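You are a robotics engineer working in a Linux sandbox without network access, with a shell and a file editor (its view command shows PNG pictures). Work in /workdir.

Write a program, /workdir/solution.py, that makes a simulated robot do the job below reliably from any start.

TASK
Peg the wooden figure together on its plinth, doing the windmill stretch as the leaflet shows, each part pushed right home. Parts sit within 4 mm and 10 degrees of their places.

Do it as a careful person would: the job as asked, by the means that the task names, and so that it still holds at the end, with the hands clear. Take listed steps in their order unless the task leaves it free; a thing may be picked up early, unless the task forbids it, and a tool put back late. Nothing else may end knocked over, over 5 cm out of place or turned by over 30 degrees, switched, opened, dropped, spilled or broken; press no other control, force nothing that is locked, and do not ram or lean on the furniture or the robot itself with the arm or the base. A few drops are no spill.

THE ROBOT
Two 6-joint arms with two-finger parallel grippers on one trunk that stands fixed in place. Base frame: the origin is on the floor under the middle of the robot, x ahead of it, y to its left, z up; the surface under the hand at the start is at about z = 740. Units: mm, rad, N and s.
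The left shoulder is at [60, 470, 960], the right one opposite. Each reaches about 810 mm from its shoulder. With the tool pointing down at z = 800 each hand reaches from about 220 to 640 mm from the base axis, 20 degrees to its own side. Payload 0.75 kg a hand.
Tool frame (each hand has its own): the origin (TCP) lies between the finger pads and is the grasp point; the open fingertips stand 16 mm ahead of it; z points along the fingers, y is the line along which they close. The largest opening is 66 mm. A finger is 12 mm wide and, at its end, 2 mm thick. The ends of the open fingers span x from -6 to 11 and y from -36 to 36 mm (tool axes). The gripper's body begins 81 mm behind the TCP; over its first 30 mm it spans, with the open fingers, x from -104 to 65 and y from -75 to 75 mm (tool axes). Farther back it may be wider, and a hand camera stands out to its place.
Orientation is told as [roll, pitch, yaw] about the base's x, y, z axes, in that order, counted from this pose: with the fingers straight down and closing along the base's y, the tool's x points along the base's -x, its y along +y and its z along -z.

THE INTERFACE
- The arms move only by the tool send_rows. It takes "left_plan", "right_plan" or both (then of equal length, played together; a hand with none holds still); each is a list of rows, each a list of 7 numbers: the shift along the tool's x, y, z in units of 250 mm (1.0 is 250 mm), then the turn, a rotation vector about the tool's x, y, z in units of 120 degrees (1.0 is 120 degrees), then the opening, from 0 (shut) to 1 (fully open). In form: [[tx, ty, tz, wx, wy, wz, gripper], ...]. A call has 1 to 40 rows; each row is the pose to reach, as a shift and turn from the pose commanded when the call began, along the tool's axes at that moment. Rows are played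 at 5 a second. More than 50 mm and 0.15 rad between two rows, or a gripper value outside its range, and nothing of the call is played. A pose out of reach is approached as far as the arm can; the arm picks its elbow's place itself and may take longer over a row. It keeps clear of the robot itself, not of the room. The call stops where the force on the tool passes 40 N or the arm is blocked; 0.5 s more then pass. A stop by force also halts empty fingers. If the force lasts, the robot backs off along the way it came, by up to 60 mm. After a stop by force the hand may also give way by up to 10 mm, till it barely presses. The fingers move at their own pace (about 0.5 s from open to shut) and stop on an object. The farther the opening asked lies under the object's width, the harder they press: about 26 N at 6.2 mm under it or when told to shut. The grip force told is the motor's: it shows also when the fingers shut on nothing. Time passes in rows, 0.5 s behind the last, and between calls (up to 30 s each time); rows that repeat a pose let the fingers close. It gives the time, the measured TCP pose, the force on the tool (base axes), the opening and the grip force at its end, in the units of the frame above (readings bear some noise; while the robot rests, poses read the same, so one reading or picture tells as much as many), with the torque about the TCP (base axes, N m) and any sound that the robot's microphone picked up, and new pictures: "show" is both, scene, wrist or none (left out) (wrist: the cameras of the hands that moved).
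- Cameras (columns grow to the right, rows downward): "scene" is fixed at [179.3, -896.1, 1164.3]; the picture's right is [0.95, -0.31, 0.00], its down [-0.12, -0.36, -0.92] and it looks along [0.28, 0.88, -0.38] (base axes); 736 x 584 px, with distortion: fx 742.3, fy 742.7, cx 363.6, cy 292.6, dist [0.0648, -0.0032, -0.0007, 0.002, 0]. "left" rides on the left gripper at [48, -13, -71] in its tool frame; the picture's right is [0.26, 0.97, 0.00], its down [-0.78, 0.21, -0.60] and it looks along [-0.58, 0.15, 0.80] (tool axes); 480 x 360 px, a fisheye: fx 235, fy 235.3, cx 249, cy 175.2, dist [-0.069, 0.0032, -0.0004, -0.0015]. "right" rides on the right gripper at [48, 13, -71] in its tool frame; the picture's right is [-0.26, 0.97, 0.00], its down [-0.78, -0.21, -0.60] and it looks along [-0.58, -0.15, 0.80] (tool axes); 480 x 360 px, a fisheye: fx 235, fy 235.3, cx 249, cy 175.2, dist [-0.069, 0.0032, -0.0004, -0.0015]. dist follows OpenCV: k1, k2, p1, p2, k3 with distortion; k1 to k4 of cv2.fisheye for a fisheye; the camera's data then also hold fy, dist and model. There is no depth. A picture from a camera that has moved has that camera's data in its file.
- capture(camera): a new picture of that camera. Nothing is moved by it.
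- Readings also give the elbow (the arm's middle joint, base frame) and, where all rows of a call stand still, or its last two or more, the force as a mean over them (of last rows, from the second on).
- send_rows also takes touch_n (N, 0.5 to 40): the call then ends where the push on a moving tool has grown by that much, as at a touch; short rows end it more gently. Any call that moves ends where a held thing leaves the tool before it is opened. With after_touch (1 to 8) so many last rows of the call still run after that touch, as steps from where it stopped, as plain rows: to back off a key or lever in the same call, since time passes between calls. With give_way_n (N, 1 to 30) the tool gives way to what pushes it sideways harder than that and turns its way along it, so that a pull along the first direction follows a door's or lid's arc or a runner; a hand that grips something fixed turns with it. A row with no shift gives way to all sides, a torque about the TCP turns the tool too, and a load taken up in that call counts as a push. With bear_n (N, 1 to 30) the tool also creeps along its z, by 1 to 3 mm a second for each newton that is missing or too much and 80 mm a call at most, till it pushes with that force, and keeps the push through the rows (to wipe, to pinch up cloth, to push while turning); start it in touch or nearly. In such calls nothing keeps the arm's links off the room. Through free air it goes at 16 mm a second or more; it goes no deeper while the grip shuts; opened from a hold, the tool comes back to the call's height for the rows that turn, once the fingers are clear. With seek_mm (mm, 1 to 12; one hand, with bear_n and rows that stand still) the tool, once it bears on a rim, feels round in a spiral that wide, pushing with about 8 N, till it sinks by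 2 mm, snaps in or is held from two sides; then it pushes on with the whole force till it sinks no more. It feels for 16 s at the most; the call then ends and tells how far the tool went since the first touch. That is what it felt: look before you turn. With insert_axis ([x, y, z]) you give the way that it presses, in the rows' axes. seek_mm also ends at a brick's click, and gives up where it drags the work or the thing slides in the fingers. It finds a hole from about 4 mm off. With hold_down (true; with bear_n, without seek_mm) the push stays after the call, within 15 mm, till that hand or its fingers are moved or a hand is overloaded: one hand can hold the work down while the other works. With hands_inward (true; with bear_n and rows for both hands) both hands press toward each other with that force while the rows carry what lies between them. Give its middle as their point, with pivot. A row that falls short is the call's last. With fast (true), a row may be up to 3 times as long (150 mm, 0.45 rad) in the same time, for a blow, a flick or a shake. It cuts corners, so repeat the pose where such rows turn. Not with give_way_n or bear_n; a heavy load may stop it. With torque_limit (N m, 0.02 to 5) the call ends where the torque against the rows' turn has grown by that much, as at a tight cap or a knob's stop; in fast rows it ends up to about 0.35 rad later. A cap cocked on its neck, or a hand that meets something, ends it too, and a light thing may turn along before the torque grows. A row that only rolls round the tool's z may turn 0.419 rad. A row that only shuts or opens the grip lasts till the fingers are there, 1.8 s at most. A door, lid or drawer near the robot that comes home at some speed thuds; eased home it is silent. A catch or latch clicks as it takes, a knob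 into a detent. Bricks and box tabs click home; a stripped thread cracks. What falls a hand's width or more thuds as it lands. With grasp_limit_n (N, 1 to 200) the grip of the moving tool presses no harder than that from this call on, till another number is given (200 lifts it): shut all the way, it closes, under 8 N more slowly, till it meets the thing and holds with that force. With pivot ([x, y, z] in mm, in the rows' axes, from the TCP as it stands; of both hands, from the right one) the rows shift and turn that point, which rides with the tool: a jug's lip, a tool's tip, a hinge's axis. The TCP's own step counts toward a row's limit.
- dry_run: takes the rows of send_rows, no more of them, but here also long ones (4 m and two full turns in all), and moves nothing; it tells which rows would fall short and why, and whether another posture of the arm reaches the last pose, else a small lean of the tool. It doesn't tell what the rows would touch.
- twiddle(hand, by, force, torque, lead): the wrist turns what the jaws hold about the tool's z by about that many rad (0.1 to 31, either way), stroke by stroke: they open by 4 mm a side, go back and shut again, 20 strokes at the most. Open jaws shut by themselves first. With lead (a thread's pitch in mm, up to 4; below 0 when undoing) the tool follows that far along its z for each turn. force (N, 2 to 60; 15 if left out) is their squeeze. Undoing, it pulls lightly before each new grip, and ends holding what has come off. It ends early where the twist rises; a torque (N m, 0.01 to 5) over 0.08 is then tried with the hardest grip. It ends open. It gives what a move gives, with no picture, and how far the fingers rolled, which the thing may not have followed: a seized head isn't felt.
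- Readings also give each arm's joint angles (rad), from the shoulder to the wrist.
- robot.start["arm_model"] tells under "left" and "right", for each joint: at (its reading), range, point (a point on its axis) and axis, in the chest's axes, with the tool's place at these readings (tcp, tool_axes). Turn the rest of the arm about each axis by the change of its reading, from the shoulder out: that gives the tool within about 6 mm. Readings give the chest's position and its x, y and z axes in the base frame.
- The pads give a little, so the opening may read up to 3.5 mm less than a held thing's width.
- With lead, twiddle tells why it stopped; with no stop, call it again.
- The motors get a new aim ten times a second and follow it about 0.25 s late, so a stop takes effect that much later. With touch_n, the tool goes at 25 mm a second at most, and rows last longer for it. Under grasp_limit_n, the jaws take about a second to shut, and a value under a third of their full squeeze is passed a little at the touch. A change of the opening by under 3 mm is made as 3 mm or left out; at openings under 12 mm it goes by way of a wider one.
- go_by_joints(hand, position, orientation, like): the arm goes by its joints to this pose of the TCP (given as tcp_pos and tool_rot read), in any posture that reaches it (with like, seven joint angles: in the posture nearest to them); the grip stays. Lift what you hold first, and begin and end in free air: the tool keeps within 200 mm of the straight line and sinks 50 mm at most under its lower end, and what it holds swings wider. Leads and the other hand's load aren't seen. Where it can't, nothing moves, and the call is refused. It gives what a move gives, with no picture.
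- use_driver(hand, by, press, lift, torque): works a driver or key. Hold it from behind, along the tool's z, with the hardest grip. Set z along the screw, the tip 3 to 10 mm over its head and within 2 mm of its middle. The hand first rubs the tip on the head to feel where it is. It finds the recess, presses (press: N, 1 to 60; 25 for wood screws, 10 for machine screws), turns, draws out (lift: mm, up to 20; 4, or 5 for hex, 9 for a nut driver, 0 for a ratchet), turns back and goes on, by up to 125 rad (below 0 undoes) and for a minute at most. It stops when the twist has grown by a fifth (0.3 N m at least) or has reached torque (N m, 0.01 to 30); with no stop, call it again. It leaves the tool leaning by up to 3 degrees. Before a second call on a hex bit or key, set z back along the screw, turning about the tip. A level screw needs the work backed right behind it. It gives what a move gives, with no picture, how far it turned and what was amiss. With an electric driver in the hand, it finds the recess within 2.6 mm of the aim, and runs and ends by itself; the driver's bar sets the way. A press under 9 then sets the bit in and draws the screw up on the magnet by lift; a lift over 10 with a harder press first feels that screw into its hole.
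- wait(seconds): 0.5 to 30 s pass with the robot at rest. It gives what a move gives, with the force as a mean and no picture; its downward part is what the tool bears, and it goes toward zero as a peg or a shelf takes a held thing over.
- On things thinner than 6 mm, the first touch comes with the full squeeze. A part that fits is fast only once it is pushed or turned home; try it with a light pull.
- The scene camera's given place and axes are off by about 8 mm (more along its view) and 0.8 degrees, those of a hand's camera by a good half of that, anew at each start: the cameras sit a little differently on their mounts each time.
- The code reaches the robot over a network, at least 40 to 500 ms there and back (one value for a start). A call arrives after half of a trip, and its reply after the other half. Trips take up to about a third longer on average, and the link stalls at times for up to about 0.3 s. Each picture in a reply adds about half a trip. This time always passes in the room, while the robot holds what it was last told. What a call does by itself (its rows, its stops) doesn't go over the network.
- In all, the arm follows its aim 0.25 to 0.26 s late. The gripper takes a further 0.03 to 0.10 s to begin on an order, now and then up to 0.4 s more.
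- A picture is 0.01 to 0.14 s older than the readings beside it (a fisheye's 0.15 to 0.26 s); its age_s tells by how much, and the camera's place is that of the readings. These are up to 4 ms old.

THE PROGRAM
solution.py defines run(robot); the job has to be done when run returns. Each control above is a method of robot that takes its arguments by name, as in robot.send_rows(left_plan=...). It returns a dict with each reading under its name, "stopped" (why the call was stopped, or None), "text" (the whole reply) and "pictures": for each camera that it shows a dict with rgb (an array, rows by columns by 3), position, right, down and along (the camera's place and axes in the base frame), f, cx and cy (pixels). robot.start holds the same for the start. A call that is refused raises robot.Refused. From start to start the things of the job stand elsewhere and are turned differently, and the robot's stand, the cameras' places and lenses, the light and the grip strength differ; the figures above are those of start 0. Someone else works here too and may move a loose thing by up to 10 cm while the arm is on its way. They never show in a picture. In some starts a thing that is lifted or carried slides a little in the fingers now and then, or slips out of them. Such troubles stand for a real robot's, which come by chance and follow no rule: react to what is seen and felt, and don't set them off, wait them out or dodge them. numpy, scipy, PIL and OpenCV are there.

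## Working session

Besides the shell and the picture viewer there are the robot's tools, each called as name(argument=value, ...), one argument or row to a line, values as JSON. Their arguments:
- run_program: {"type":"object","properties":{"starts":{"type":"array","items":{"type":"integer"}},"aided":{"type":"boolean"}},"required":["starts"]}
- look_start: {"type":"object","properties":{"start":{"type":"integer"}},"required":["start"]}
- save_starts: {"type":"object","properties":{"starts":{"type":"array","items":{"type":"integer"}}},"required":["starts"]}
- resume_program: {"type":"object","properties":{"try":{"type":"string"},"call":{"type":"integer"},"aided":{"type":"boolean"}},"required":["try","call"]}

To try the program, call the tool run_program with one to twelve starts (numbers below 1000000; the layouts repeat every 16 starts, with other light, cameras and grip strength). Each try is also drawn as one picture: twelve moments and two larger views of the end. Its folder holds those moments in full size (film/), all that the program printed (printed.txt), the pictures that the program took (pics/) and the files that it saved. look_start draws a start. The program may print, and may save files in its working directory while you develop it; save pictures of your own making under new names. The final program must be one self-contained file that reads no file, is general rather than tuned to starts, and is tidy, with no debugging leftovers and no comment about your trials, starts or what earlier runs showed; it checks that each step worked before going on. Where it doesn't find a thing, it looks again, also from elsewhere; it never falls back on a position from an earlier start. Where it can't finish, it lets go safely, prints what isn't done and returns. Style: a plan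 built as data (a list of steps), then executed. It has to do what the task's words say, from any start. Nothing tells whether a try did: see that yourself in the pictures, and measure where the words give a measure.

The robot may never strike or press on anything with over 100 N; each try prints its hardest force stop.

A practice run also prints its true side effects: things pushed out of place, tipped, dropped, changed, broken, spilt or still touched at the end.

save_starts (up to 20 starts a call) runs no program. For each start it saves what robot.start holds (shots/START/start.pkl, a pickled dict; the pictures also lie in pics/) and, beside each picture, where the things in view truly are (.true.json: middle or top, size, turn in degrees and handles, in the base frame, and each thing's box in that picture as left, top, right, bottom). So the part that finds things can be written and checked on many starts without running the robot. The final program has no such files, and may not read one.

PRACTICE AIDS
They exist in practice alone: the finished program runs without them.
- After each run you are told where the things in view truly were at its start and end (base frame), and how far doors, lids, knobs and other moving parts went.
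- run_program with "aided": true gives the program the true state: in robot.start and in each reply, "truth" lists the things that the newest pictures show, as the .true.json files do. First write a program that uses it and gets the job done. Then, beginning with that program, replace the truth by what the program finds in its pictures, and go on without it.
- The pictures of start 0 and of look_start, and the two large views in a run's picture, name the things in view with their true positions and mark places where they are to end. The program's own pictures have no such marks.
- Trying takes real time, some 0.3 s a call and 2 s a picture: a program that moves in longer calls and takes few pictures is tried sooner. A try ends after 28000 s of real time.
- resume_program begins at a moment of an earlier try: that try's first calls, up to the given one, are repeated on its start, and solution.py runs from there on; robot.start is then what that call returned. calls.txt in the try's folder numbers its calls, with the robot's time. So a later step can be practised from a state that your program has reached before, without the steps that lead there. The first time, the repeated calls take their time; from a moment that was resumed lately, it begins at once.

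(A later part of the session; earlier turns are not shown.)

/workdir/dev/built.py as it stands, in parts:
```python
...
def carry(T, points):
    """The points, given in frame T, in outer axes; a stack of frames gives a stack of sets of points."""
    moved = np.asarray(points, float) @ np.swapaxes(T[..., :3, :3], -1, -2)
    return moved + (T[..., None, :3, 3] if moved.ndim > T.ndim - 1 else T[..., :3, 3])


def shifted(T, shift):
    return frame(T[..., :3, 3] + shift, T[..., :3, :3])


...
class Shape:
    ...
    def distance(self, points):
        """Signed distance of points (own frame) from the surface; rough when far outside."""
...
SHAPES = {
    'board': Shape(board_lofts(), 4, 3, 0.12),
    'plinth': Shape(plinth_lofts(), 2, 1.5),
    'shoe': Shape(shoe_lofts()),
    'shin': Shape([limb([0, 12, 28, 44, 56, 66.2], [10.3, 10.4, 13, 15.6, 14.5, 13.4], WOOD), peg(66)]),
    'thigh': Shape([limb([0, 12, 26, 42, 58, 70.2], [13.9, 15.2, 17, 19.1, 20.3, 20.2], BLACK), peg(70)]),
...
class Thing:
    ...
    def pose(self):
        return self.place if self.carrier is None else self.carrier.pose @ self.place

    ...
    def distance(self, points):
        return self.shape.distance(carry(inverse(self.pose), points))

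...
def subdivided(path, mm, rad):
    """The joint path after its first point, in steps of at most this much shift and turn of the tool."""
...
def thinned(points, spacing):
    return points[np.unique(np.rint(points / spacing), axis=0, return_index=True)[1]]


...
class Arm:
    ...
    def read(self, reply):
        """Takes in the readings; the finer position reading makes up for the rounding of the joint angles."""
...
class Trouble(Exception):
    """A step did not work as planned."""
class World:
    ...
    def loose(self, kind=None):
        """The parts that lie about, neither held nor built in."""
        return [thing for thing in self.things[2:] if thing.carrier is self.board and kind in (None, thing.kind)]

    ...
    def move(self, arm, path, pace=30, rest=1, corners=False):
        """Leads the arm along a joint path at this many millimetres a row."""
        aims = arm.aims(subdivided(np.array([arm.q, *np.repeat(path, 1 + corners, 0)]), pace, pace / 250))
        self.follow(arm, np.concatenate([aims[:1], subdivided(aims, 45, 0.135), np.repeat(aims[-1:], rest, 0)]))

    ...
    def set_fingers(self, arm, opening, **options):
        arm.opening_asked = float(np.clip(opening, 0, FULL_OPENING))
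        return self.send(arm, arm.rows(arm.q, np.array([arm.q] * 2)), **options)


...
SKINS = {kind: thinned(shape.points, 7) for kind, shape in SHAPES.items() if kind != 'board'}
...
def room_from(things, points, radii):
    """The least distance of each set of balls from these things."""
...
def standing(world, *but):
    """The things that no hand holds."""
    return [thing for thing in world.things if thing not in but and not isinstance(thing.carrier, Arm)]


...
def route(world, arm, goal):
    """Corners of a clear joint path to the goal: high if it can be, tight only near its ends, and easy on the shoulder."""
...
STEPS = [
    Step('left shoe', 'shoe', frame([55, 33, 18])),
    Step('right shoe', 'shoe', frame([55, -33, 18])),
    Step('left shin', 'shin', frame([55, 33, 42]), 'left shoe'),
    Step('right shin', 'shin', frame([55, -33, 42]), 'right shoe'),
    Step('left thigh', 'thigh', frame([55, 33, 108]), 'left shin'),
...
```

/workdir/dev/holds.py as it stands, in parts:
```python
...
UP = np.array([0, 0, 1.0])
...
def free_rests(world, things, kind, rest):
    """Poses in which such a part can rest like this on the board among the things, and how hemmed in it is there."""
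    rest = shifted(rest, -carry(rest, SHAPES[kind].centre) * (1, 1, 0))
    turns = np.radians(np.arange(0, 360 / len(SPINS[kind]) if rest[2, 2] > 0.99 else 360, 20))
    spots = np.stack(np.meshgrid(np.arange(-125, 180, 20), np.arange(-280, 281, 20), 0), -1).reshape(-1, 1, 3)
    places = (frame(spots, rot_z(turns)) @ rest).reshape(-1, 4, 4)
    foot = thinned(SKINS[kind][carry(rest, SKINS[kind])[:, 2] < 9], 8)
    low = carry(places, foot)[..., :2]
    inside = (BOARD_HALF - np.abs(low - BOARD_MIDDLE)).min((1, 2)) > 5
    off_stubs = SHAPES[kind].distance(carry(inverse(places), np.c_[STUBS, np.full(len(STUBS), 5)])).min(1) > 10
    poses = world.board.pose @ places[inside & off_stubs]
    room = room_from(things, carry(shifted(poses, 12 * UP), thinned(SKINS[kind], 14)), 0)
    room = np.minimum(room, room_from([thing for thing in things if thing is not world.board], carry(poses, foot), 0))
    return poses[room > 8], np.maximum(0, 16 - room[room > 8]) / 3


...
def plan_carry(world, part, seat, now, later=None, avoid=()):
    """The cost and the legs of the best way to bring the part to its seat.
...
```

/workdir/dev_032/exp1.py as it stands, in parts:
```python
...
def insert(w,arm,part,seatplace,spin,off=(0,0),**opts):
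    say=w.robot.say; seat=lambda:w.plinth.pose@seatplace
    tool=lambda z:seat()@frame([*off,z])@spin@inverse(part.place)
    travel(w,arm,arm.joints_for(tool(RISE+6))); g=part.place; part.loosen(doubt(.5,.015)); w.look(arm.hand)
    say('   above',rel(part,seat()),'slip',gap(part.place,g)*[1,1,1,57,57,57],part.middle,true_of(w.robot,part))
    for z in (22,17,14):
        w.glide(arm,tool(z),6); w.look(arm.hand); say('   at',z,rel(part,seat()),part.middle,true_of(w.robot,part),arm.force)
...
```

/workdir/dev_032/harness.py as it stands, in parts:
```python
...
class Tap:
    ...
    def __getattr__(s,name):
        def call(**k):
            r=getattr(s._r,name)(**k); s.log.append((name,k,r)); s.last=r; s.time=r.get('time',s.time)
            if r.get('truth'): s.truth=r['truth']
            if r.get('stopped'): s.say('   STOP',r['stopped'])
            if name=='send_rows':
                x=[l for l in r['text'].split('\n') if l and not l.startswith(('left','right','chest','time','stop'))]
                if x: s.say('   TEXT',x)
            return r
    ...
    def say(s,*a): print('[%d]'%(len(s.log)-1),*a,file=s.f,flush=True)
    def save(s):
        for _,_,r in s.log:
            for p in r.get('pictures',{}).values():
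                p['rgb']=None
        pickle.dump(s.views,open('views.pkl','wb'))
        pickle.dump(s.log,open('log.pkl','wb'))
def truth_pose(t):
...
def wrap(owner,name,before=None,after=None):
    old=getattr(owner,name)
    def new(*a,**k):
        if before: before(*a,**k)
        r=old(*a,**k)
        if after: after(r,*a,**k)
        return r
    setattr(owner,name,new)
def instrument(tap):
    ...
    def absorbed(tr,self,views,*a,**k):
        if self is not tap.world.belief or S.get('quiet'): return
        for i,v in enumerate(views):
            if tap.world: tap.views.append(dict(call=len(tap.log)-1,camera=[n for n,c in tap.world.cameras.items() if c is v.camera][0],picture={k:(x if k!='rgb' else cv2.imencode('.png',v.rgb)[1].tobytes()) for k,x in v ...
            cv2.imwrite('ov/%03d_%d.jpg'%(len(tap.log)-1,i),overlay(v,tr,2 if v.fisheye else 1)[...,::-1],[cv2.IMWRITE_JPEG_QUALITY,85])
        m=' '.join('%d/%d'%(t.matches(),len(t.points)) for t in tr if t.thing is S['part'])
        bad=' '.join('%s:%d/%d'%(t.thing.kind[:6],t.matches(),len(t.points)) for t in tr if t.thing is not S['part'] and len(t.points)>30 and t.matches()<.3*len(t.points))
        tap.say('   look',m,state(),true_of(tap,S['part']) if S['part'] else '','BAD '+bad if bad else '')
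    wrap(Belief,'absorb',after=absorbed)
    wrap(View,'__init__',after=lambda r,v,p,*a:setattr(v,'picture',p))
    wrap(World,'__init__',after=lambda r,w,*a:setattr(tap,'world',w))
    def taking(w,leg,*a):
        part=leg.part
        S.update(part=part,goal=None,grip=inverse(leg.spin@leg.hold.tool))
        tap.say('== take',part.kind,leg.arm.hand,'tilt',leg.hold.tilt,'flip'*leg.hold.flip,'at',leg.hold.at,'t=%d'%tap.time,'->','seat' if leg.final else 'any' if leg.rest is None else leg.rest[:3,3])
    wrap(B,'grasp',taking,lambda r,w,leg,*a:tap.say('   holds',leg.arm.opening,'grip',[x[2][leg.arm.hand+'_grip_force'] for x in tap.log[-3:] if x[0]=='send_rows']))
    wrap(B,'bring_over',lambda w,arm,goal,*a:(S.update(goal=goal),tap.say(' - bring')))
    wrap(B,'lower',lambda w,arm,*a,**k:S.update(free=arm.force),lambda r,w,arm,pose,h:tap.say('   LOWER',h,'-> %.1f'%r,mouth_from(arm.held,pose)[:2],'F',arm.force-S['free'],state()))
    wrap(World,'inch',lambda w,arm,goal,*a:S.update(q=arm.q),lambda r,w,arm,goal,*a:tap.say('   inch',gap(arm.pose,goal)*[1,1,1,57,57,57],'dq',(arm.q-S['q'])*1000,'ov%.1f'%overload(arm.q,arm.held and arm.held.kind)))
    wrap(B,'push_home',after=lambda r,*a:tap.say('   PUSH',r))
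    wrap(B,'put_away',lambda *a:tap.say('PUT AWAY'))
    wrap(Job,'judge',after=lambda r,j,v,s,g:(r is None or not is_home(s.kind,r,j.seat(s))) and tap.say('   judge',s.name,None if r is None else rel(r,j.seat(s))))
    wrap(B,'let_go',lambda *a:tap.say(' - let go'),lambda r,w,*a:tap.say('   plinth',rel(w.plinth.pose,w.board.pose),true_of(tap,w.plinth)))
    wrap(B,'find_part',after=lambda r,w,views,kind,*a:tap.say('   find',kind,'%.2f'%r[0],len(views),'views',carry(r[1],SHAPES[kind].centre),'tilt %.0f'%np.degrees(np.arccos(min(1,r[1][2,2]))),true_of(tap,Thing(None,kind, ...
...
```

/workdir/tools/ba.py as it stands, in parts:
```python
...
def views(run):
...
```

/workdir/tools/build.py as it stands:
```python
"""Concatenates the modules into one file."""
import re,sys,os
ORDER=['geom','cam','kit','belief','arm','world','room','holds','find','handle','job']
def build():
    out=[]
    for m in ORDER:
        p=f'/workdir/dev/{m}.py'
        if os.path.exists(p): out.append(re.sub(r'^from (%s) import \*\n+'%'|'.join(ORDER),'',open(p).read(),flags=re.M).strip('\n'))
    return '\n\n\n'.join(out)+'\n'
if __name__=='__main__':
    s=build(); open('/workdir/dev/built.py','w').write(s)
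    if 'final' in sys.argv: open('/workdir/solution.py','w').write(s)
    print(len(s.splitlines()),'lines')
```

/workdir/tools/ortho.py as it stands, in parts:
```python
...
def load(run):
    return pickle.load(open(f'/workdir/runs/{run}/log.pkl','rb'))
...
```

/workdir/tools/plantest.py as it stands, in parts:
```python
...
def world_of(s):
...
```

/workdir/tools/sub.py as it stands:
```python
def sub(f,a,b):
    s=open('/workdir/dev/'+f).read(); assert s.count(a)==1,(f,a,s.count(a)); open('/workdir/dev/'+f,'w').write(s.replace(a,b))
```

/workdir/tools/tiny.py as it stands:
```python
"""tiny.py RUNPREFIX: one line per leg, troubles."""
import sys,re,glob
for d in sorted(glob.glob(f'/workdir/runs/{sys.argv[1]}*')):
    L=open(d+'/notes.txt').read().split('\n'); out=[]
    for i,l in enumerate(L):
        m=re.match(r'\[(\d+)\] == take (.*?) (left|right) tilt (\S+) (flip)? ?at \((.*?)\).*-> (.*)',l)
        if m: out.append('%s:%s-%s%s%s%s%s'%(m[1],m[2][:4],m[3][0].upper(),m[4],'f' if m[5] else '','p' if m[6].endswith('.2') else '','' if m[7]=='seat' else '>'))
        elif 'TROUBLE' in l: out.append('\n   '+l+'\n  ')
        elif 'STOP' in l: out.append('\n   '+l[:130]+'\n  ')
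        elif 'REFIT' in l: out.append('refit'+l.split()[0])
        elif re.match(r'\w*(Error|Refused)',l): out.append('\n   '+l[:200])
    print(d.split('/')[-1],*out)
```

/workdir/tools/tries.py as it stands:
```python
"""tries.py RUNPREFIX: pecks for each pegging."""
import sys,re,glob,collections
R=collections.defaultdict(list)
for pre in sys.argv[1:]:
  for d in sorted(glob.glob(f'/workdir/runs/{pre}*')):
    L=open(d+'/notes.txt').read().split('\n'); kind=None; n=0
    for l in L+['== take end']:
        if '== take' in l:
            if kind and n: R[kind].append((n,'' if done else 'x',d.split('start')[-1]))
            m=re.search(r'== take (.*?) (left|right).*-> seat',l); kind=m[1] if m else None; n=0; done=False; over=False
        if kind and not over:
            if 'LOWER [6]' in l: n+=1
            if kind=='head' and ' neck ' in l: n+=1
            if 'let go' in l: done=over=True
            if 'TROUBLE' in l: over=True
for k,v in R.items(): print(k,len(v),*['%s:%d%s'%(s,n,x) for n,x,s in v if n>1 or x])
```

```bash
cd /workdir; python3 - <<'EOF'
s=open('dev/harness.py').read()
s=s.replace('''    wrap(B,'grasp',taking,''','''    wrap(B,'shove',lambda w,p:(S.update(part=p.part,goal=None),tap.say('== SHOVE',p.part.kind,p.arm.hand,p.shift)))
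    if os.path.exists('/workdir/dev/drops.txt'):
        odds=eval(open('/workdir/dev/drops.txt').read()); rng=np.random.default_rng(); old_travel=B.travel; done=[]
        def travel(w,arm,goal):
            k=arm.held and arm.held.kind
            if k and k not in done and len(done)<odds['most'] and rng.random()<odds.get(k,odds['any']):
                done.append(k); P=subdivided(np.array([arm.q,*route(w,arm,goal)]),10,.04); w.move(arm,P[:max(1,int(len(P)*rng.uniform(.15,.9)))][::-3][::-1],26)
                tap.say('INJECT DROP',k,arm.held.middle); w.set_fingers(arm,66); w.set_fingers(arm,0); w.set_fingers(arm,0); raise Trouble('injected')
            old_travel(w,arm,goal)
        B.travel=travel
    wrap(B,'grasp',taking,''')
open('dev/harness.py','w').write(s)
s=open('tools/tiny.py').read()
s=s.replace("elif 'STOP' in l:","elif 'STOP' in l or 'INJECT' in l or 'SHOVE' in l or 'RESEAT' in l or 'judge' in l:").replace("elif 'REFIT' in l: out.append('refit'+l.split()[0])","elif 'REFIT' in l and not out[-1].startswith('refit'): out.append('refit'+l.split()[0])")
open('tools/tiny.py','w').write(s)
EOF
python3 tools/build.py
```

```text
2429 lines
```

run_program(
  starts=[49,51,53,54,57,58,59,60,62,63],
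  aided=true,
)

```text
start 49: the program did not end by itself; ended at 662 s after 478 calls; force stops 0; side effects: none; picture: runs/033_start49/film.png
truly, at the start (base frame, mm): toy shoe middle [440.0, 51.0, 766.0], turned -77.0 degrees; toy shoe middle [373.0, -437.0, 764.0], turned 177.0 degrees; figure shin middle [458.0, 124.0, 787.0], turned 134.0 degrees; figure shin middle [588.0, -378.0, 787.0], turned 146.0 degrees; figure thigh middle [369.0, 9.0, 789.0], turned -180.0 degrees; figure thigh middle [692.0, -135.0, 789.0], turned 75.0 degrees; hip block middle [617.0, -291.0, 771.0], turned -36.0 degrees; pegged arm middle [650.0, 140.0, 821.0], turned -90.0 degrees; figure trunk middle [598.0, 50.0, 807.0], turned -90.0 degrees; wristband arm middle [660.0, -380.0, 813.0], turned -90.0 degrees; figure head middle [380.0, -282.0, 780.0], turned -76.0 degrees; massage knob middle [391.0, -740.0, 753.0], turned 90.0 degrees; massage knob middle [391.0, -800.0, 753.0], turned 90.0 degrees; massage knob middle [391.0, -680.0, 753.0], turned 90.0 degrees; massage knob middle [391.0, -620.0, 753.0], turned 90.0 degrees; machine housing middle [511.0, -710.0, 765.0], turned -90.0 degrees
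truly, at the end (base frame, mm): toy shoe middle [551.0, -159.0, 784.0], turned -87.0 degrees; toy shoe middle [551.0, -93.0, 784.0], turned -89.0 degrees; figure shin middle [565.0, -158.0, 829.0], turned 152.0 degrees; figure shin middle [566.0, -92.0, 829.0], turned -155.0 degrees; figure thigh middle [566.0, -92.0, 897.0], turned -120.0 degrees; figure thigh middle [565.0, -158.0, 897.0], turned 97.0 degrees; hip block middle [566.0, -125.0, 949.0], turned 90.0 degrees; pegged arm middle [465.0, -125.0, 839.0], turned -111.0 degrees; figure trunk middle [445.0, -7.0, 789.0], turned -91.0 degrees; wristband arm middle [660.0, -380.0, 813.0], turned -90.0 degrees; figure head middle [380.0, -282.0, 780.0], turned -76.0 degrees; weighted plinth middle [510.0, -125.0, 763.0], turned -90.0 degrees; figure kit board middle [535.0, -125.0, 778.0], turned -90.0 degrees; kneading disc middle [420.0, -525.0, 751.0], turned -90.0 degrees; massage knob middle [391.0, -620.0, 753.0], turned 90.0 degrees; massage knob middle [391.0, -680.0, 753.0], turned 90.0 degrees

start 51: the program did not end by itself; ended at 915 s after 606 calls; force stops 0; side effects: fig trunk is still touched; picture: runs/033_start51/film.png
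truly, at the start (base frame, mm): toy shoe middle [428.0, 56.0, 766.0], turned -14.0 degrees; toy shoe middle [351.0, -138.0, 762.0], turned -1.0 degrees; figure shin middle [391.0, 148.0, 787.0], turned -72.0 degrees; figure shin middle [604.0, -304.0, 787.0], turned -64.0 degrees; figure thigh middle [481.0, 140.0, 789.0], turned -171.0 degrees; figure thigh middle [686.0, -273.0, 789.0], turned 35.0 degrees; hip block middle [668.0, -153.0, 771.0], turned 90.0 degrees; pegged arm middle [650.0, 140.0, 821.0], turned -90.0 degrees; figure trunk middle [598.0, 50.0, 807.0], turned -90.0 degrees; wristband arm middle [660.0, -380.0, 813.0], turned -90.0 degrees; figure head middle [458.0, -281.0, 780.0], turned -66.0 degrees; massage knob middle [391.0, -740.0, 753.0], turned 90.0 degrees; massage knob middle [391.0, -680.0, 753.0], turned 90.0 degrees; massage knob middle [391.0, -800.0, 753.0], turned 90.0 degrees; massage knob middle [391.0, -620.0, 753.0], turned 90.0 degrees; machine housing middle [511.0, -710.0, 765.0], turned -90.0 degrees
truly, at the end (base frame, mm): toy shoe middle [551.0, -92.0, 784.0], turned -90.0 degrees; toy shoe middle [551.0, -158.0, 784.0], turned -89.0 degrees; figure shin middle [565.0, -92.0, 829.0], turned -147.0 degrees; figure shin middle [566.0, -158.0, 829.0], turned -15.0 degrees; figure thigh middle [566.0, -157.0, 897.0], turned -172.0 degrees; figure thigh middle [565.0, -91.0, 897.0], turned 91.0 degrees; hip block middle [566.0, -124.0, 949.0], turned 90.0 degrees; pegged arm middle [465.0, -125.0, 840.0], turned -121.0 degrees; figure trunk middle [504.0, -125.0, 965.0], turned -89.0 degrees; wristband arm middle [660.0, -380.0, 813.0], turned -90.0 degrees; figure head middle [458.0, -281.0, 780.0], turned -66.0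 degrees; weighted plinth middle [510.0, -125.0, 763.0], turned -90.0 degrees; figure kit board middle [535.0, -125.0, 778.0], turned -90.0 degrees; figure leaflet middle [873.0, -76.0, 873.0], turned -90.0 degrees

start 53: the program ran to its end; ended at 1091 s after 712 calls; force stops 0; side effects: none; picture: runs/033_start53/film.png
truly, at the start (base frame, mm): toy shoe middle [407.0, 239.0, 766.0], turned -93.0 degrees; toy shoe middle [652.0, -287.0, 762.0], turned -88.0 degrees; figure shin middle [326.0, 7.0, 787.0], turned 120.0 degrees; figure shin middle [361.0, -288.0, 779.0], turned 3.0 degrees; figure thigh middle [402.0, 167.0, 789.0], turned -27.0 degrees; figure thigh middle [507.0, -210.0, 789.0], turned 115.0 degrees; hip block middle [591.0, -124.0, 771.0], turned 85.0 degrees; pegged arm middle [600.0, 290.0, 821.0], turned -90.0 degrees; figure trunk middle [548.0, 200.0, 807.0], turned -90.0 degrees; wristband arm middle [610.0, -230.0, 813.0], turned -90.0 degrees; figure head middle [320.0, 72.0, 780.0], turned 15.0 degrees; weighted plinth middle [460.0, 25.0, 763.0], turned -90.0 degrees; figure kit board middle [485.0, 25.0, 778.0], turned -90.0 degrees; kneading disc middle [370.0, -375.0, 751.0], turned -90.0 degrees
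truly, at the end (base frame, mm): toy shoe middle [502.0, 58.0, 784.0], turned -91.0 degrees; toy shoe middle [502.0, -8.0, 784.0], turned -90.0 degrees; figure shin middle [516.0, 58.0, 829.0], turned 171.0 degrees; figure shin middle [516.0, -8.0, 829.0], turned 144.0 degrees; figure thigh middle [515.0, -9.0, 897.0], turned 32.0 degrees; figure thigh middle [516.0, 58.0, 897.0], turned -133.0 degrees; hip block middle [516.0, 25.0, 949.0], turned -90.0 degrees; pegged arm middle [416.0, 25.0, 839.0], turned -21.0 degrees; figure trunk middle [454.0, 25.0, 959.0], turned -90.0 degrees; wristband arm middle [416.0, 25.0, 1071.0], turned 10.0 degrees; figure head middle [358.0, 26.0, 962.0], turned -76.0 degrees; massage knob middle [341.0, -470.0, 753.0], turned 90.0 degrees; massage knob middle [341.0, -530.0, 753.0], turned 90.0 degrees; massage knob middle [341.0, -590.0, 753.0], turned 90.0 degrees; kneading disc middle [370.0, -375.0, 751.0], turned -90.0 degrees; massage knob middle [341.0, -650.0, 753.0], turned 90.0 degrees
the figure is built

start 54: the program ran to its end; ended at 1158 s after 772 calls; force stops 0; side effects: none; picture: runs/033_start54/film.png
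truly, at the start (base frame, mm): toy shoe middle [369.0, 241.0, 763.0], turned 167.0 degrees; toy shoe middle [442.0, -266.0, 766.0], turned 167.0 degrees; figure shin middle [459.0, 142.0, 787.0], turned 25.0 degrees; figure shin middle [372.0, -69.0, 787.0], turned -132.0 degrees; figure thigh middle [583.0, 221.0, 789.0], turned 97.0 degrees; figure thigh middle [368.0, -296.0, 789.0], turned 124.0 degrees; hip block middle [679.0, -210.0, 771.0], turned -94.0 degrees; pegged arm middle [650.0, 190.0, 821.0], turned -90.0 degrees; figure trunk middle [598.0, 100.0, 807.0], turned -90.0 degrees; wristband arm middle [660.0, -330.0, 813.0], turned -90.0 degrees; figure head middle [370.0, -215.0, 780.0], turned -137.0 degrees; weighted plinth middle [510.0, -75.0, 763.0], turned -90.0 degrees; figure kit board middle [535.0, -75.0, 778.0], turned -90.0 degrees
truly, at the end (base frame, mm): toy shoe middle [552.0, -108.0, 784.0], turned -89.0 degrees; toy shoe middle [552.0, -42.0, 784.0], turned -90.0 degrees; figure shin middle [566.0, -107.0, 829.0], turned -60.0 degrees; figure shin middle [566.0, -41.0, 829.0], turned 162.0 degrees; figure thigh middle [565.0, -107.0, 897.0], turned 54.0 degrees; figure thigh middle [566.0, -41.0, 897.0], turned 47.0 degrees; hip block middle [566.0, -74.0, 949.0], turned 89.0 degrees; pegged arm middle [465.0, -75.0, 839.0], turned -112.0 degrees; figure trunk middle [504.0, -74.0, 959.0], turned -90.0 degrees; wristband arm middle [466.0, -74.0, 1071.0], turned 4.0 degrees; figure head middle [408.0, -75.0, 962.0], turned -103.0 degrees; massage knob middle [391.0, -570.0, 753.0], turned 90.0 degrees; kneading disc middle [420.0, -475.0, 751.0], turned -90.0 degrees; massage knob middle [391.0, -690.0, 753.0], turned 90.0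 degrees; kneading disc middle [538.0, -475.0, 751.0], turned -90.0 degrees; machine housing middle [511.0, -660.0, 765.0], turned -90.0 degrees
the figure is built

start 57: the program ran to its end; ended at 1190 s after 667 calls; force stops 0; side effects: none; picture: runs/033_start57/film.png
truly, at the start (base frame, mm): toy shoe middle [323.0, -106.0, 766.0], turned -172.0 degrees; toy shoe middle [523.0, -206.0, 766.0], turned 146.0 degrees; figure shin middle [329.0, 115.0, 787.0], turned -3.0 degrees; figure shin middle [594.0, 5.0, 787.0], turned -5.0 degrees; figure thigh middle [486.0, 217.0, 789.0], turned 13.0 degrees; figure thigh middle [627.0, -105.0, 789.0], turned 55.0 degrees; hip block middle [600.0, -220.0, 771.0], turned -90.0 degrees; pegged arm middle [600.0, 190.0, 821.0], turned -90.0 degrees; figure trunk middle [438.0, 70.0, 789.0], turned 86.0 degrees; wristband arm middle [610.0, -330.0, 813.0], turned -90.0 degrees; figure head middle [561.0, -357.0, 780.0], turned 86.0 degrees; weighted plinth middle [460.0, -75.0, 763.0], turned -90.0 degrees; figure kit board middle [485.0, -75.0, 778.0], turned -90.0 degrees; kneading disc middle [370.0, -475.0, 751.0], turned -90.0 degrees; kneading disc middle [488.0, -475.0, 751.0], turned -90.0 degrees
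truly, at the end (base frame, mm): toy shoe middle [502.0, -41.0, 784.0], turned -91.0 degrees; toy shoe middle [502.0, -108.0, 784.0], turned -89.0 degrees; figure shin middle [516.0, -42.0, 829.0], turned -36.0 degrees; figure shin middle [516.0, -108.0, 829.0], turned -98.0 degrees; figure thigh middle [516.0, -42.0, 897.0], turned 72.0 degrees; figure thigh middle [516.0, -108.0, 897.0], turned 47.0 degrees; hip block middle [516.0, -75.0, 949.0], turned 91.0 degrees; pegged arm middle [416.0, -75.0, 839.0], turned -48.0 degrees; figure trunk middle [454.0, -75.0, 960.0], turned -90.0 degrees; wristband arm middle [416.0, -74.0, 1071.0], turned 6.0 degrees; figure head middle [358.0, -74.0, 962.0], turned 91.0 degrees; kneading disc middle [370.0, -475.0, 751.0], turned -90.0 degrees; massage knob middle [341.0, -570.0, 753.0], turned 90.0 degrees; massage knob middle [341.0, -630.0, 753.0], turned 90.0 degrees; kneading disc middle [488.0, -475.0, 751.0], turned -90.0 degrees; massage knob middle [341.0, -690.0, 753.0], turned 90.0 degrees
the figure is built

start 58: the program ran to its end; ended at 1023 s after 746 calls; force stops 0; side effects: none; picture: runs/033_start58/film.png
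truly, at the start (base frame, mm): toy shoe middle [325.0, 51.0, 766.0], turned 73.0 degrees; toy shoe middle [402.0, -294.0, 766.0], turned 5.0 degrees; figure shin middle [426.0, 196.0, 787.0], turned -46.0 degrees; figure shin middle [534.0, -373.0, 787.0], turned -87.0 degrees; figure thigh middle [525.0, 202.0, 789.0], turned -98.0 degrees; figure thigh middle [338.0, -323.0, 789.0], turned 38.0 degrees; hip block middle [583.0, -228.0, 771.0], turned 175.0 degrees; pegged arm middle [600.0, 190.0, 821.0], turned -90.0 degrees; figure trunk middle [548.0, 100.0, 807.0], turned -90.0 degrees; wristband arm middle [610.0, -330.0, 813.0], turned -90.0 degrees; figure head middle [416.0, 66.0, 780.0], turned -52.0 degrees; weighted plinth middle [460.0, -75.0, 763.0], turned -90.0 degrees; figure kit board middle [485.0, -75.0, 778.0], turned -90.0 degrees; kneading disc middle [370.0, -475.0, 751.0], turned -90.0 degrees
truly, at the end (base frame, mm): toy shoe middle [501.0, -108.0, 784.0], turned -90.0 degrees; toy shoe middle [501.0, -43.0, 784.0], turned -87.0 degrees; figure shin middle [516.0, -108.0, 829.0], turned -100.0 degrees; figure shin middle [515.0, -42.0, 829.0], turned -8.0 degrees; figure thigh middle [515.0, -42.0, 897.0], turned -66.0 degrees; hip block middle [515.0, -75.0, 949.0], turned -89.0 degrees; pegged arm middle [415.0, -75.0, 839.0], turned -52.0 degrees; figure trunk middle [454.0, -75.0, 959.0], turned -90.0 degrees; wristband arm middle [416.0, -75.0, 1071.0], turned 13.0 degrees; figure head middle [358.0, -75.0, 962.0], turned -87.0 degrees; kneading disc middle [370.0, -475.0, 751.0], turned -90.0 degrees; massage knob middle [341.0, -570.0, 753.0], turned 90.0 degrees; massage knob middle [341.0, -630.0, 753.0], turned 90.0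 degrees; kneading disc middle [488.0, -475.0, 751.0], turned -90.0 degrees; massage knob middle [341.0, -690.0, 753.0], turned 90.0 degrees; machine housing middle [461.0, -660.0, 765.0], turned -90.0 degrees
the figure is built

start 59: the program ran to its end; ended at 392 s after 240 calls; force stops 0; side effects: none; picture: runs/033_start59/film.png
truly, at the start (base frame, mm): toy shoe middle [390.0, 98.0, 766.0], turned 174.0 degrees; toy shoe middle [486.0, -424.0, 766.0], turned -61.0 degrees; figure shin middle [279.0, -247.0, 787.0], turned -169.0 degrees; figure shin middle [401.0, -285.0, 787.0], turned -38.0 degrees; figure thigh middle [649.0, 89.0, 759.0], turned -86.0 degrees; figure thigh middle [267.0, -318.0, 789.0], turned -88.0 degrees; hip block middle [550.0, -320.0, 771.0], turned -90.0 degrees; pegged arm middle [550.0, 90.0, 821.0], turned -90.0 degrees; figure trunk middle [498.0, 0.0, 807.0], turned -90.0 degrees; wristband arm middle [560.0, -430.0, 813.0], turned -90.0 degrees; figure head middle [357.0, -343.0, 780.0], turned 95.0 degrees; weighted plinth middle [410.0, -175.0, 763.0], turned -90.0 degrees; figure kit board middle [435.0, -175.0, 778.0], turned -90.0 degrees; idler gear middle [545.0, -560.0, 750.0], turned -90.0 degrees; kneading disc middle [438.0, -575.0, 751.0], turned -90.0 degrees; figure leaflet middle [742.0, -225.0, 873.0], turned -92.0 degrees
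truly, at the end (base frame, mm): toy shoe middle [451.0, -208.0, 784.0], turned -90.0 degrees; toy shoe middle [451.0, -143.0, 784.0], turned -86.0 degrees; figure shin middle [466.0, -207.0, 829.0], turned 159.0 degrees; figure shin middle [465.0, -142.0, 829.0], turned -70.0 degrees; figure thigh middle [649.0, 89.0, 759.0], turned -86.0 degrees; figure thigh middle [465.0, -142.0, 897.0], turned 165.0 degrees; hip block middle [550.0, -320.0, 771.0], turned -90.0 degrees; pegged arm middle [550.0, 90.0, 821.0], turned -90.0 degrees; figure trunk middle [498.0, 0.0, 807.0], turned -90.0 degrees; wristband arm middle [560.0, -430.0, 813.0], turned -90.0 degrees; figure head middle [357.0, -343.0, 780.0], turned 95.0 degrees; kneading disc middle [320.0, -575.0, 751.0], turned -90.0 degrees; massage knob middle [291.0, -670.0, 753.0], turned 90.0 degrees; kneading disc middle [438.0, -575.0, 751.0], turned -90.0 degrees
not done: right thigh, hip block, pegged arm, trunk, wristband arm, head

start 60: the program ran to its end; ended at 1604 s after 863 calls; force stops 0; side effects: none; picture: runs/033_start60/film.png
truly, at the start (base frame, mm): toy shoe middle [591.0, -65.0, 766.0], turned -169.0 degrees; toy shoe middle [545.0, -356.0, 766.0], turned 174.0 degrees; figure shin middle [533.0, 223.0, 787.0], turned -161.0 degrees; figure shin middle [438.0, -209.0, 787.0], turned 12.0 degrees; figure thigh middle [646.0, 133.0, 789.0], turned 77.0 degrees; figure thigh middle [320.0, -151.0, 789.0], turned -17.0 degrees; hip block middle [600.0, -220.0, 771.0], turned -90.0 degrees; pegged arm middle [600.0, 190.0, 821.0], turned -90.0 degrees; figure trunk middle [488.0, 67.0, 789.0], turned 85.0 degrees; wristband arm middle [610.0, -330.0, 813.0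], turned -90.0 degrees; figure head middle [319.0, -65.0, 780.0], turned -14.0 degrees; weighted plinth middle [460.0, -75.0, 763.0], turned -90.0 degrees; figure kit board middle [485.0, -75.0, 778.0], turned -90.0 degrees; kneading disc middle [370.0, -475.0, 751.0], turned -90.0 degrees
truly, at the end (base frame, mm): toy shoe middle [502.0, -108.0, 784.0], turned -89.0 degrees; toy shoe middle [502.0, -42.0, 784.0], turned -88.0 degrees; figure shin middle [516.0, -108.0, 829.0], turned 180.0 degrees; figure shin middle [516.0, -41.0, 829.0], turned 83.0 degrees; figure thigh middle [516.0, -108.0, 897.0], turned 99.0 degrees; figure thigh middle [516.0, -41.0, 897.0], turned -165.0 degrees; hip block middle [516.0, -74.0, 949.0], turned 90.0 degrees; pegged arm middle [416.0, -75.0, 839.0], turned -140.0 degrees; figure trunk middle [454.0, -75.0, 959.0], turned -90.0 degrees; wristband arm middle [416.0, -75.0, 1071.0], turned 10.0 degrees; figure head middle [358.0, -76.0, 962.0], turned -86.0 degrees; massage knob middle [341.0, -570.0, 753.0], turned 90.0 degrees; kneading disc middle [370.0, -475.0, 751.0], turned -90.0 degrees; massage knob middle [341.0, -630.0, 753.0], turned 90.0 degrees; kneading disc middle [488.0, -475.0, 751.0], turned -90.0 degrees; massage knob middle [341.0, -690.0, 753.0], turned 90.0 degrees
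the figure is built

start 62: the program ran to its end; ended at 1168 s after 652 calls; force stops 0; side effects: none; picture: runs/033_start62/film.png
truly, at the start (base frame, mm): toy shoe middle [596.0, -109.0, 766.0], turned 155.0 degrees; toy shoe middle [277.0, -402.0, 766.0], turned 13.0 degrees; figure shin middle [367.0, 165.0, 787.0], turned 112.0 degrees; figure shin middle [462.0, -313.0, 787.0], turned -81.0 degrees; figure thigh middle [478.0, 150.0, 789.0], turned -25.0 degrees; figure thigh middle [375.0, -492.0, 759.0], turned -7.0 degrees; hip block middle [545.0, -255.0, 771.0], turned -2.0 degrees; pegged arm middle [550.0, 140.0, 821.0], turned -90.0 degrees; figure trunk middle [439.0, 34.0, 789.0], turned 84.0 degrees; wristband arm middle [560.0, -380.0, 813.0], turned -90.0 degrees; figure head middle [312.0, 3.0, 780.0], turned -52.0 degrees; weighted plinth middle [410.0, -125.0, 763.0], turned -90.0 degrees; figure kit board middle [435.0, -125.0, 778.0], turned -90.0 degrees
truly, at the end (base frame, mm): toy shoe middle [451.0, -158.0, 784.0], turned -90.0 degrees; toy shoe middle [451.0, -92.0, 784.0], turned -90.0 degrees; figure shin middle [465.0, -158.0, 829.0], turned 174.0 degrees; figure shin middle [465.0, -92.0, 829.0], turned 115.0 degrees; figure thigh middle [465.0, -92.0, 897.0], turned -3.0 degrees; figure thigh middle [465.0, -158.0, 897.0], turned 132.0 degrees; hip block middle [465.0, -125.0, 949.0], turned 90.0 degrees; pegged arm middle [365.0, -125.0, 839.0], turned -101.0 degrees; figure trunk middle [404.0, -125.0, 959.0], turned -90.0 degrees; wristband arm middle [366.0, -125.0, 1071.0], turned 15.0 degrees; figure head middle [308.0, -125.0, 961.0], turned -90.0 degrees; kneading disc middle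 [318.0, -526.0, 751.0], turned -90.0 degrees; massage knob middle [291.0, -620.0, 753.0], turned 90.0 degrees; kneading disc middle [435.0, -524.0, 751.0], turned -86.0 degrees; massage knob middle [291.0, -680.0, 753.0], turned 90.0 degrees; idler gear middle [545.0, -510.0, 750.0], turned -90.0 degrees
the figure is built

start 63: the program ran to its end; ended at 1027 s after 661 calls; force stops 0; side effects: none; picture: runs/033_start63/film.png
truly, at the start (base frame, mm): toy shoe middle [360.0, 94.0, 766.0], turned 5.0 degrees; toy shoe middle [423.0, -417.0, 766.0], turned -2.0 degrees; figure shin middle [435.0, 32.0, 787.0], turned -92.0 degrees; figure shin middle [331.0, -168.0, 787.0], turned -113.0 degrees; figure thigh middle [651.0, 137.0, 789.0], turned -89.0 degrees; figure thigh middle [405.0, -240.0, 789.0], turned -163.0 degrees; hip block middle [536.0, -274.0, 771.0], turned 87.0 degrees; pegged arm middle [600.0, 140.0, 821.0], turned -90.0 degrees; figure trunk middle [548.0, 50.0, 807.0], turned -90.0 degrees; wristband arm middle [610.0, -380.0, 813.0], turned -90.0 degrees; figure head middle [623.0, -127.0, 780.0], turned -10.0 degrees; weighted plinth middle [460.0, -125.0, 763.0], turned -90.0 degrees; figure kit board middle [485.0, -125.0, 778.0], turned -90.0 degrees; kneading disc middle [370.0, -525.0, 751.0], turned -90.0 degrees; kneading disc middle [488.0, -525.0, 751.0], turned -90.0 degrees
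truly, at the end (base frame, mm): toy shoe middle [501.0, -159.0, 784.0], turned -90.0 degrees; toy shoe middle [500.0, -93.0, 784.0], turned -90.0 degrees; figure shin middle [515.0, -159.0, 829.0], turned -119.0 degrees; figure shin middle [514.0, -93.0, 829.0], turned -52.0 degrees; figure thigh middle [515.0, -158.0, 897.0], turned -176.0 degrees; figure thigh middle [515.0, -92.0, 897.0], turned -63.0 degrees; hip block middle [515.0, -125.0, 949.0], turned 90.0 degrees; pegged arm middle [415.0, -126.0, 839.0], turned -63.0 degrees; figure trunk middle [453.0, -126.0, 959.0], turned -90.0 degrees; wristband arm middle [415.0, -126.0, 1071.0], turned -26.0 degrees; figure head middle [357.0, -126.0, 961.0], turned 88.0 degrees; kneading disc middle [370.0, -525.0, 751.0], turned -90.0 degrees; massage knob middle [341.0, -620.0, 753.0], turned 90.0 degrees; massage knob middle [341.0, -680.0, 753.0], turned 90.0 degrees; kneading disc middle [488.0, -525.0, 751.0], turned -90.0 degrees; massage knob middle [341.0, -740.0, 753.0], turned 90.0 degrees
the figure is built
```

```bash
cd /workdir; python3 tools/tiny.py 033; python3 tools/tries.py 033
```

```text
033_start49 22:shoe-R30 72:shoe-R30p> 105:shoe-R45 refit[142] 158:shin-R45 215:shin-R45 269:thig-R45 315:thig-R45 359:hip -R30 399:pegg-L60 441:trun-L55>
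033_start51 28:hip -R30p> 62:shoe-R45 
   [85]    STOP stopped in row 5 (right hand): the held thing left the tool; the commanded pose is now the measured one
   
   [85] TROUBLE the right arm stopped: stopped in row 5 (right hand): the held thing left the tool; the commanded pose is now the measured one
   refit[95] 
   [95]    judge left shoe None
   95:shoe-R45 134:shoe-R45f 178:shin-R45 
   [196]    STOP stopped in row 11 (right hand): the held thing left the tool; the commanded pose is now the measured one
   
   [196] TROUBLE the right arm stopped: stopped in row 11 (right hand): the held thing left the tool; the commanded pose is now the measured one
   refit[206] 
   [206]    judge left shin None
   206:shin-R60 245:shin-R45p> refit[257] 281:shin-R30 317:thig-R45 358:thig-L0> refit[361] 
   [361] TROUBLE the thigh is not where it should be
   363:thig-R45 418:hip -R50 
   [433]    STOP stopped in row 5 (right hand): the held thing left the tool; the commanded pose is now the measured one
   
   [433] TROUBLE the right arm stopped: stopped in row 5 (right hand): the held thing left the tool; the commanded pose is now the measured one
   refit[443] 
   [443]    judge hip block None
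   443:hip -R40 482:pegg-L60 528:trun-L55> 564:trun-R55 refit[571]
033_start53 23:shoe-L45 71:shoe-R30p> 103:shoe-R45 145:shin-L30 186:shin-R45 223:thig-L45 refit[226] 
   [226] TROUBLE the thigh is not where it should be
   228:thig-R45 266:thig-L30 318:hip -R30p> 349:hip -R50 390:pegg-L60 431:trun-L25 refit[465] 
   [472]    judge trunk [-7.  -0.5 12.2  5.8  0.6  0.6]
   
   [472] RESEAT
   472:trun-L35> refit[478] 
   [524]    judge trunk [-6.1  2.4 12.1  5.7 -0.2 -0.5]
   
   [524] RESEAT
   524:trun-L45> refit[538] 576:wris-R60 654:head-L30 refit[712]
033_start54 34:shoe-R30f 74:shoe-L30f> 109:shoe-R30f 158:shin-R45 198:shin-R60 246:thig-R45 292:thig-L15> 328:thig-R30 384:hip -R30p> 420:hip -R50 477:pegg-L60 528:trun-L55> 574:trun-R55 630:wris-R60 702:head-R30 refit[772] 
   [772]    judge right shoe [ 1.   0.1 -1.6 -2.2 -8.  -4.9]
   refit[772]
033_start57 21:shoe-R30f 58:shoe-R0 99:shin-R30 154:shin-L45p> 188:shin-R45 233:thig-L45 278:thig-R45 321:hip -R10p> 353:hip -R40 refit[359] 414:pegg-L45 457:trun-L25> refit[464] 499:trun-R55 543:wris-R45 579:head-R30 refit[581] 
   [581] TROUBLE the head is not where it should be
   587:head-R105 refit[667]
033_start58 21:shoe-R-30> 58:shoe-R45 104:shoe-R0 172:shin-R45 215:shin-L0> 249:shin-R30 294:thig-L45 338:thig-R45 381:hip -R30 432:pegg-L45 471:trun-L35> 509:trun-R55 refit[524] 
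   [525]    STOP stopped in row 6 (right hand): the arm was blocked; the commanded pose is now the measured one
   
   [525] TROUBLE the right arm stopped: stopped in row 6 (right hand): the arm was blocked; the commanded pose is now the measured one
   refit[534] 575:trun-R35 636:wris-R60 679:head-L105 refit[746]
033_start59 21:shoe-R45 74:shoe-R-15 116:shin-R45 158:shin-R45 194:thig-R30 
   [234] TROUBLE there is no way to carry the thigh
   
   [236] TROUBLE there is no way to carry the thigh
   
   [237] TROUBLE there is no way to carry the thigh
   
   [238] TROUBLE there is no way to carry the thigh
   
   [239] TROUBLE there is no way to carry the thigh
   
   [240] TROUBLE there is no way to carry the thigh
  
033_start60 19:shoe-R-15> 51:shoe-R45 99:shoe-R45p> 129:shoe-R45 197:shin-R45 239:shin-L15> 276:shin-R30 325:thig-R45 refit[331] 363:thig-L45p> 400:thig-R30 refit[403] 
   [403] TROUBLE the thigh is not where it should be
   407:thig-L45> 445:thig-R45 488:hip -R30p> refit[528] 528:hip -R40 606:pegg-L45 655:trun-L15> refit[666] 695:trun-R55 735:wris-R60 787:head-L30 refit[863]
033_start62 28:shoe-R15f refit[81] 106:shoe-R30p> refit[115] 
   [128]    STOP stopped in row 7 (right hand): the held thing left the tool; the commanded pose is now the measured one
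   
   [128] TROUBLE the right arm stopped: stopped in row 7 (right hand): the held thing left the tool; the commanded pose is now the measured one
   141:shoe-R0 186:shin-R45 224:shin-R45 279:thig-L45 328:thig-R90 370:hip -R10 408:pegg-L60 454:trun-L15> 488:trun-R45 534:wris-R60 585:head-L30 refit[652]
033_start63 22:shoe-R15f 67:shoe-R30f 109:shin-R45 165:shin-R45 210:thig-R45 259:thig-L60p> 298:thig-R30 362:hip -R20 
   [377]    STOP stopped in row 10 (right hand): the held thing left the tool; the commanded pose is now the measured one
   
   [377] TROUBLE the right arm stopped: stopped in row 10 (right hand): the held thing left the tool; the commanded pose is now the measured one
   refit[387] 
   [387]    judge hip block None
   387:hip -R10 428:pegg-L45 471:trun-L55> 503:trun-R45 refit[514] 558:wris-R60 597:head-R60 refit[661] 
   [661]    judge left thigh None
   refit[661]
shoe 20 49:2 49:2 53:2 58:3 59:2 60:2 60:3 62:3
shin 20 49:2 49:2 57:2 62:2 63:2
thigh 19 51:2 53:2 54:2 63:2
hip block 9 54:2 57:2 58:2 60:4
pegged arm 9
trunk 8 51:1x 54:2 58:2
wristband arm 7 53:4 54:4 62:2
head 7 53:10 54:14 57:17 58:11 60:13 62:12 63:11
```

```bash
cd /workdir; free -m; for s in 49 51; do ls runs/033_start$s | head -30 | tr '\n' ' '; cat runs/033_start$s/printed.txt | tail -5; tail -3 runs/033_start$s/notes.txt | cut -c1-200; tail -2 runs/033_start$s/calls.txt | cut -c1-200; done; dmesg 2>/dev/null | tail -5; cat /sys/fs/cgroup/memory.max /sys/fs/cgroup/memory.events /sys/fs/cgroup/memory.peak 2>/dev/null; df -h /workdir; du -sh runs
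```

```text
               total        used        free      shared  buff/cache   available
Mem:            3984         374        3144          13         709        3610
Swap:              0           0           0
calls.txt ck_021.pkl ck_071.pkl ck_104.pkl ck_157.pkl ck_214.pkl ck_268.pkl ck_314.pkl ck_358.pkl ck_398.pkl ck_440.pkl ck_477.pkl film film.png notes.txt ov pics printed.txt solution.py [476]    plinth [ 0.7 -0.7  0.3 -0.  -0.  -0.1] true [ 510 -125  763] yaw0 tilt0 foot749
[477]    look 156/174 trunk mid[443.   -7.1 788.8] rel[-0.9 -0.2  0.4  0.6 -0.5 -0.4] true [445  -7 789] yaw-1 tilt29 foot696 
[478]    look    
477 661.2 s capture
478 661.7 s capture
calls.txt ck_027.pkl ck_061.pkl ck_088.pkl ck_133.pkl ck_177.pkl ck_199.pkl ck_244.pkl ck_280.pkl ck_316.pkl ck_357.pkl ck_362.pkl ck_417.pkl ck_436.pkl ck_481.pkl ck_527.pkl ck_563.pkl film film.png notes.txt ov pics printed.txt solution.py [603]    inch [ 0.5 -0.3 -0.5 -1.  -0.1 -0.2] dq [-0.3 -0.5  5.4 -8.2 -0.  -8. ] ov0.0
[604]    inch [ 0.1 -0.1 -0.4  0.3  0.1 -1.1] dq [ 0.4 -0.  -2.4  6.9  1.7 22. ] ov0.0
[605]    inch [-0.1  1.2  0.5 -0.9 -0.2 -0.1] dq [  2.4   0.4  -1.2  -5.7   0.2 -24. ] ov0.0
605 912.9 s send_rows
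606 914.8 s send_rows
Filesystem      Size  Used Avail Use% Mounted on
/dev/vda        252G  8.0G   74G  10% /
6.4G	runs
```

```bash
cd /workdir; python3 - <<'EOF'
import sys; sys.path.insert(0,'tools')
from sub import sub
s=open('dev/harness.py').read()
s=s.replace("s.log.append((name,k,r)); s.last=r;","s.log.append((name,k,{**r,'pictures':{n:{**p,'rgb':None} for n,p in r.get('pictures',{}).items()}})); s.last=r;")
s=s.replace("if tap.world: tap.views.append(dict(call","if tap.world: tap.keep(dict(call")
s=s.replace("        pickle.dump(s.views,open('views.pkl','wb'))\n","        import resource; s.say('PEAK MB',resource.getrusage(resource.RUSAGE_SELF).ru_maxrss//1024,'CPU',int(time.process_time()))\n")
s=s.replace("    def save(s):","    def keep(s,v):\n        with open('views.pkl','ab') as f: pickle.dump(v,f)\n    def save(s):")
s+='''
def load_views(path):
    out=[]
    with open(path,'rb') as f:
        while f.peek(1):
            v=pickle.load(f); out+=v if isinstance(v,list) else [v]
    return out
'''
open('dev/harness.py','w').write(s)
sub('holds.py','''    room = room_from(things, carry(shifted(poses, 12 * UP), thinned(SKINS[kind], 14)), 0)
    room = np.minimum(room, room_from([thing for thing in things if thing is not world.board], carry(poses, foot), 0))
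''','''    skin, others = thinned(SKINS[kind], 14), [thing for thing in things if thing is not world.board]
    room = np.concatenate([np.minimum(room_from(things, carry(shifted(some, 12 * UP), skin), 0), room_from(others, carry(some, foot), 0))
                           for some in np.array_split(poses, 40)])
''')
EOF
grep -l "views.pkl" tools/*.py | tr '\n' ' '; python3 tools/build.py; cat > /tmp/m.py <<'EOF'
import sys,resource; sys.path[:0]=['/workdir/dev','/workdir/tools']
m=lambda s:print(s,resource.getrusage(resource.RUSAGE_SELF).ru_maxrss//1024,'%.1f'%time.process_time())
import time; m('py')
from plantest import *
m('import'); w=world_of(1); m('world')
for k in SHAPES: SHAPES[k].distance(np.zeros((1,3))); 
m('grids')
for k in ('shoe','shin','hip block','pegged arm','trunk'):
    p=w.loose(k)[0]; plan_carry(w,p,w.plinth.pose@[s for s in STEPS if s.kind==k][0].place,standing(w,p)); m(k)
EOF
python3 /tmp/m.py
```

```text
tools/findtest.py tools/insptest.py tools/regtest.py 2430 lines
py 10 0.0
import 213 4.3
world 213 4.3
grids 273 8.5
shoe 273 9.8
shin 273 10.6
hip block 273 10.9
pegged arm 273 11.9
trunk 273 12.6
```

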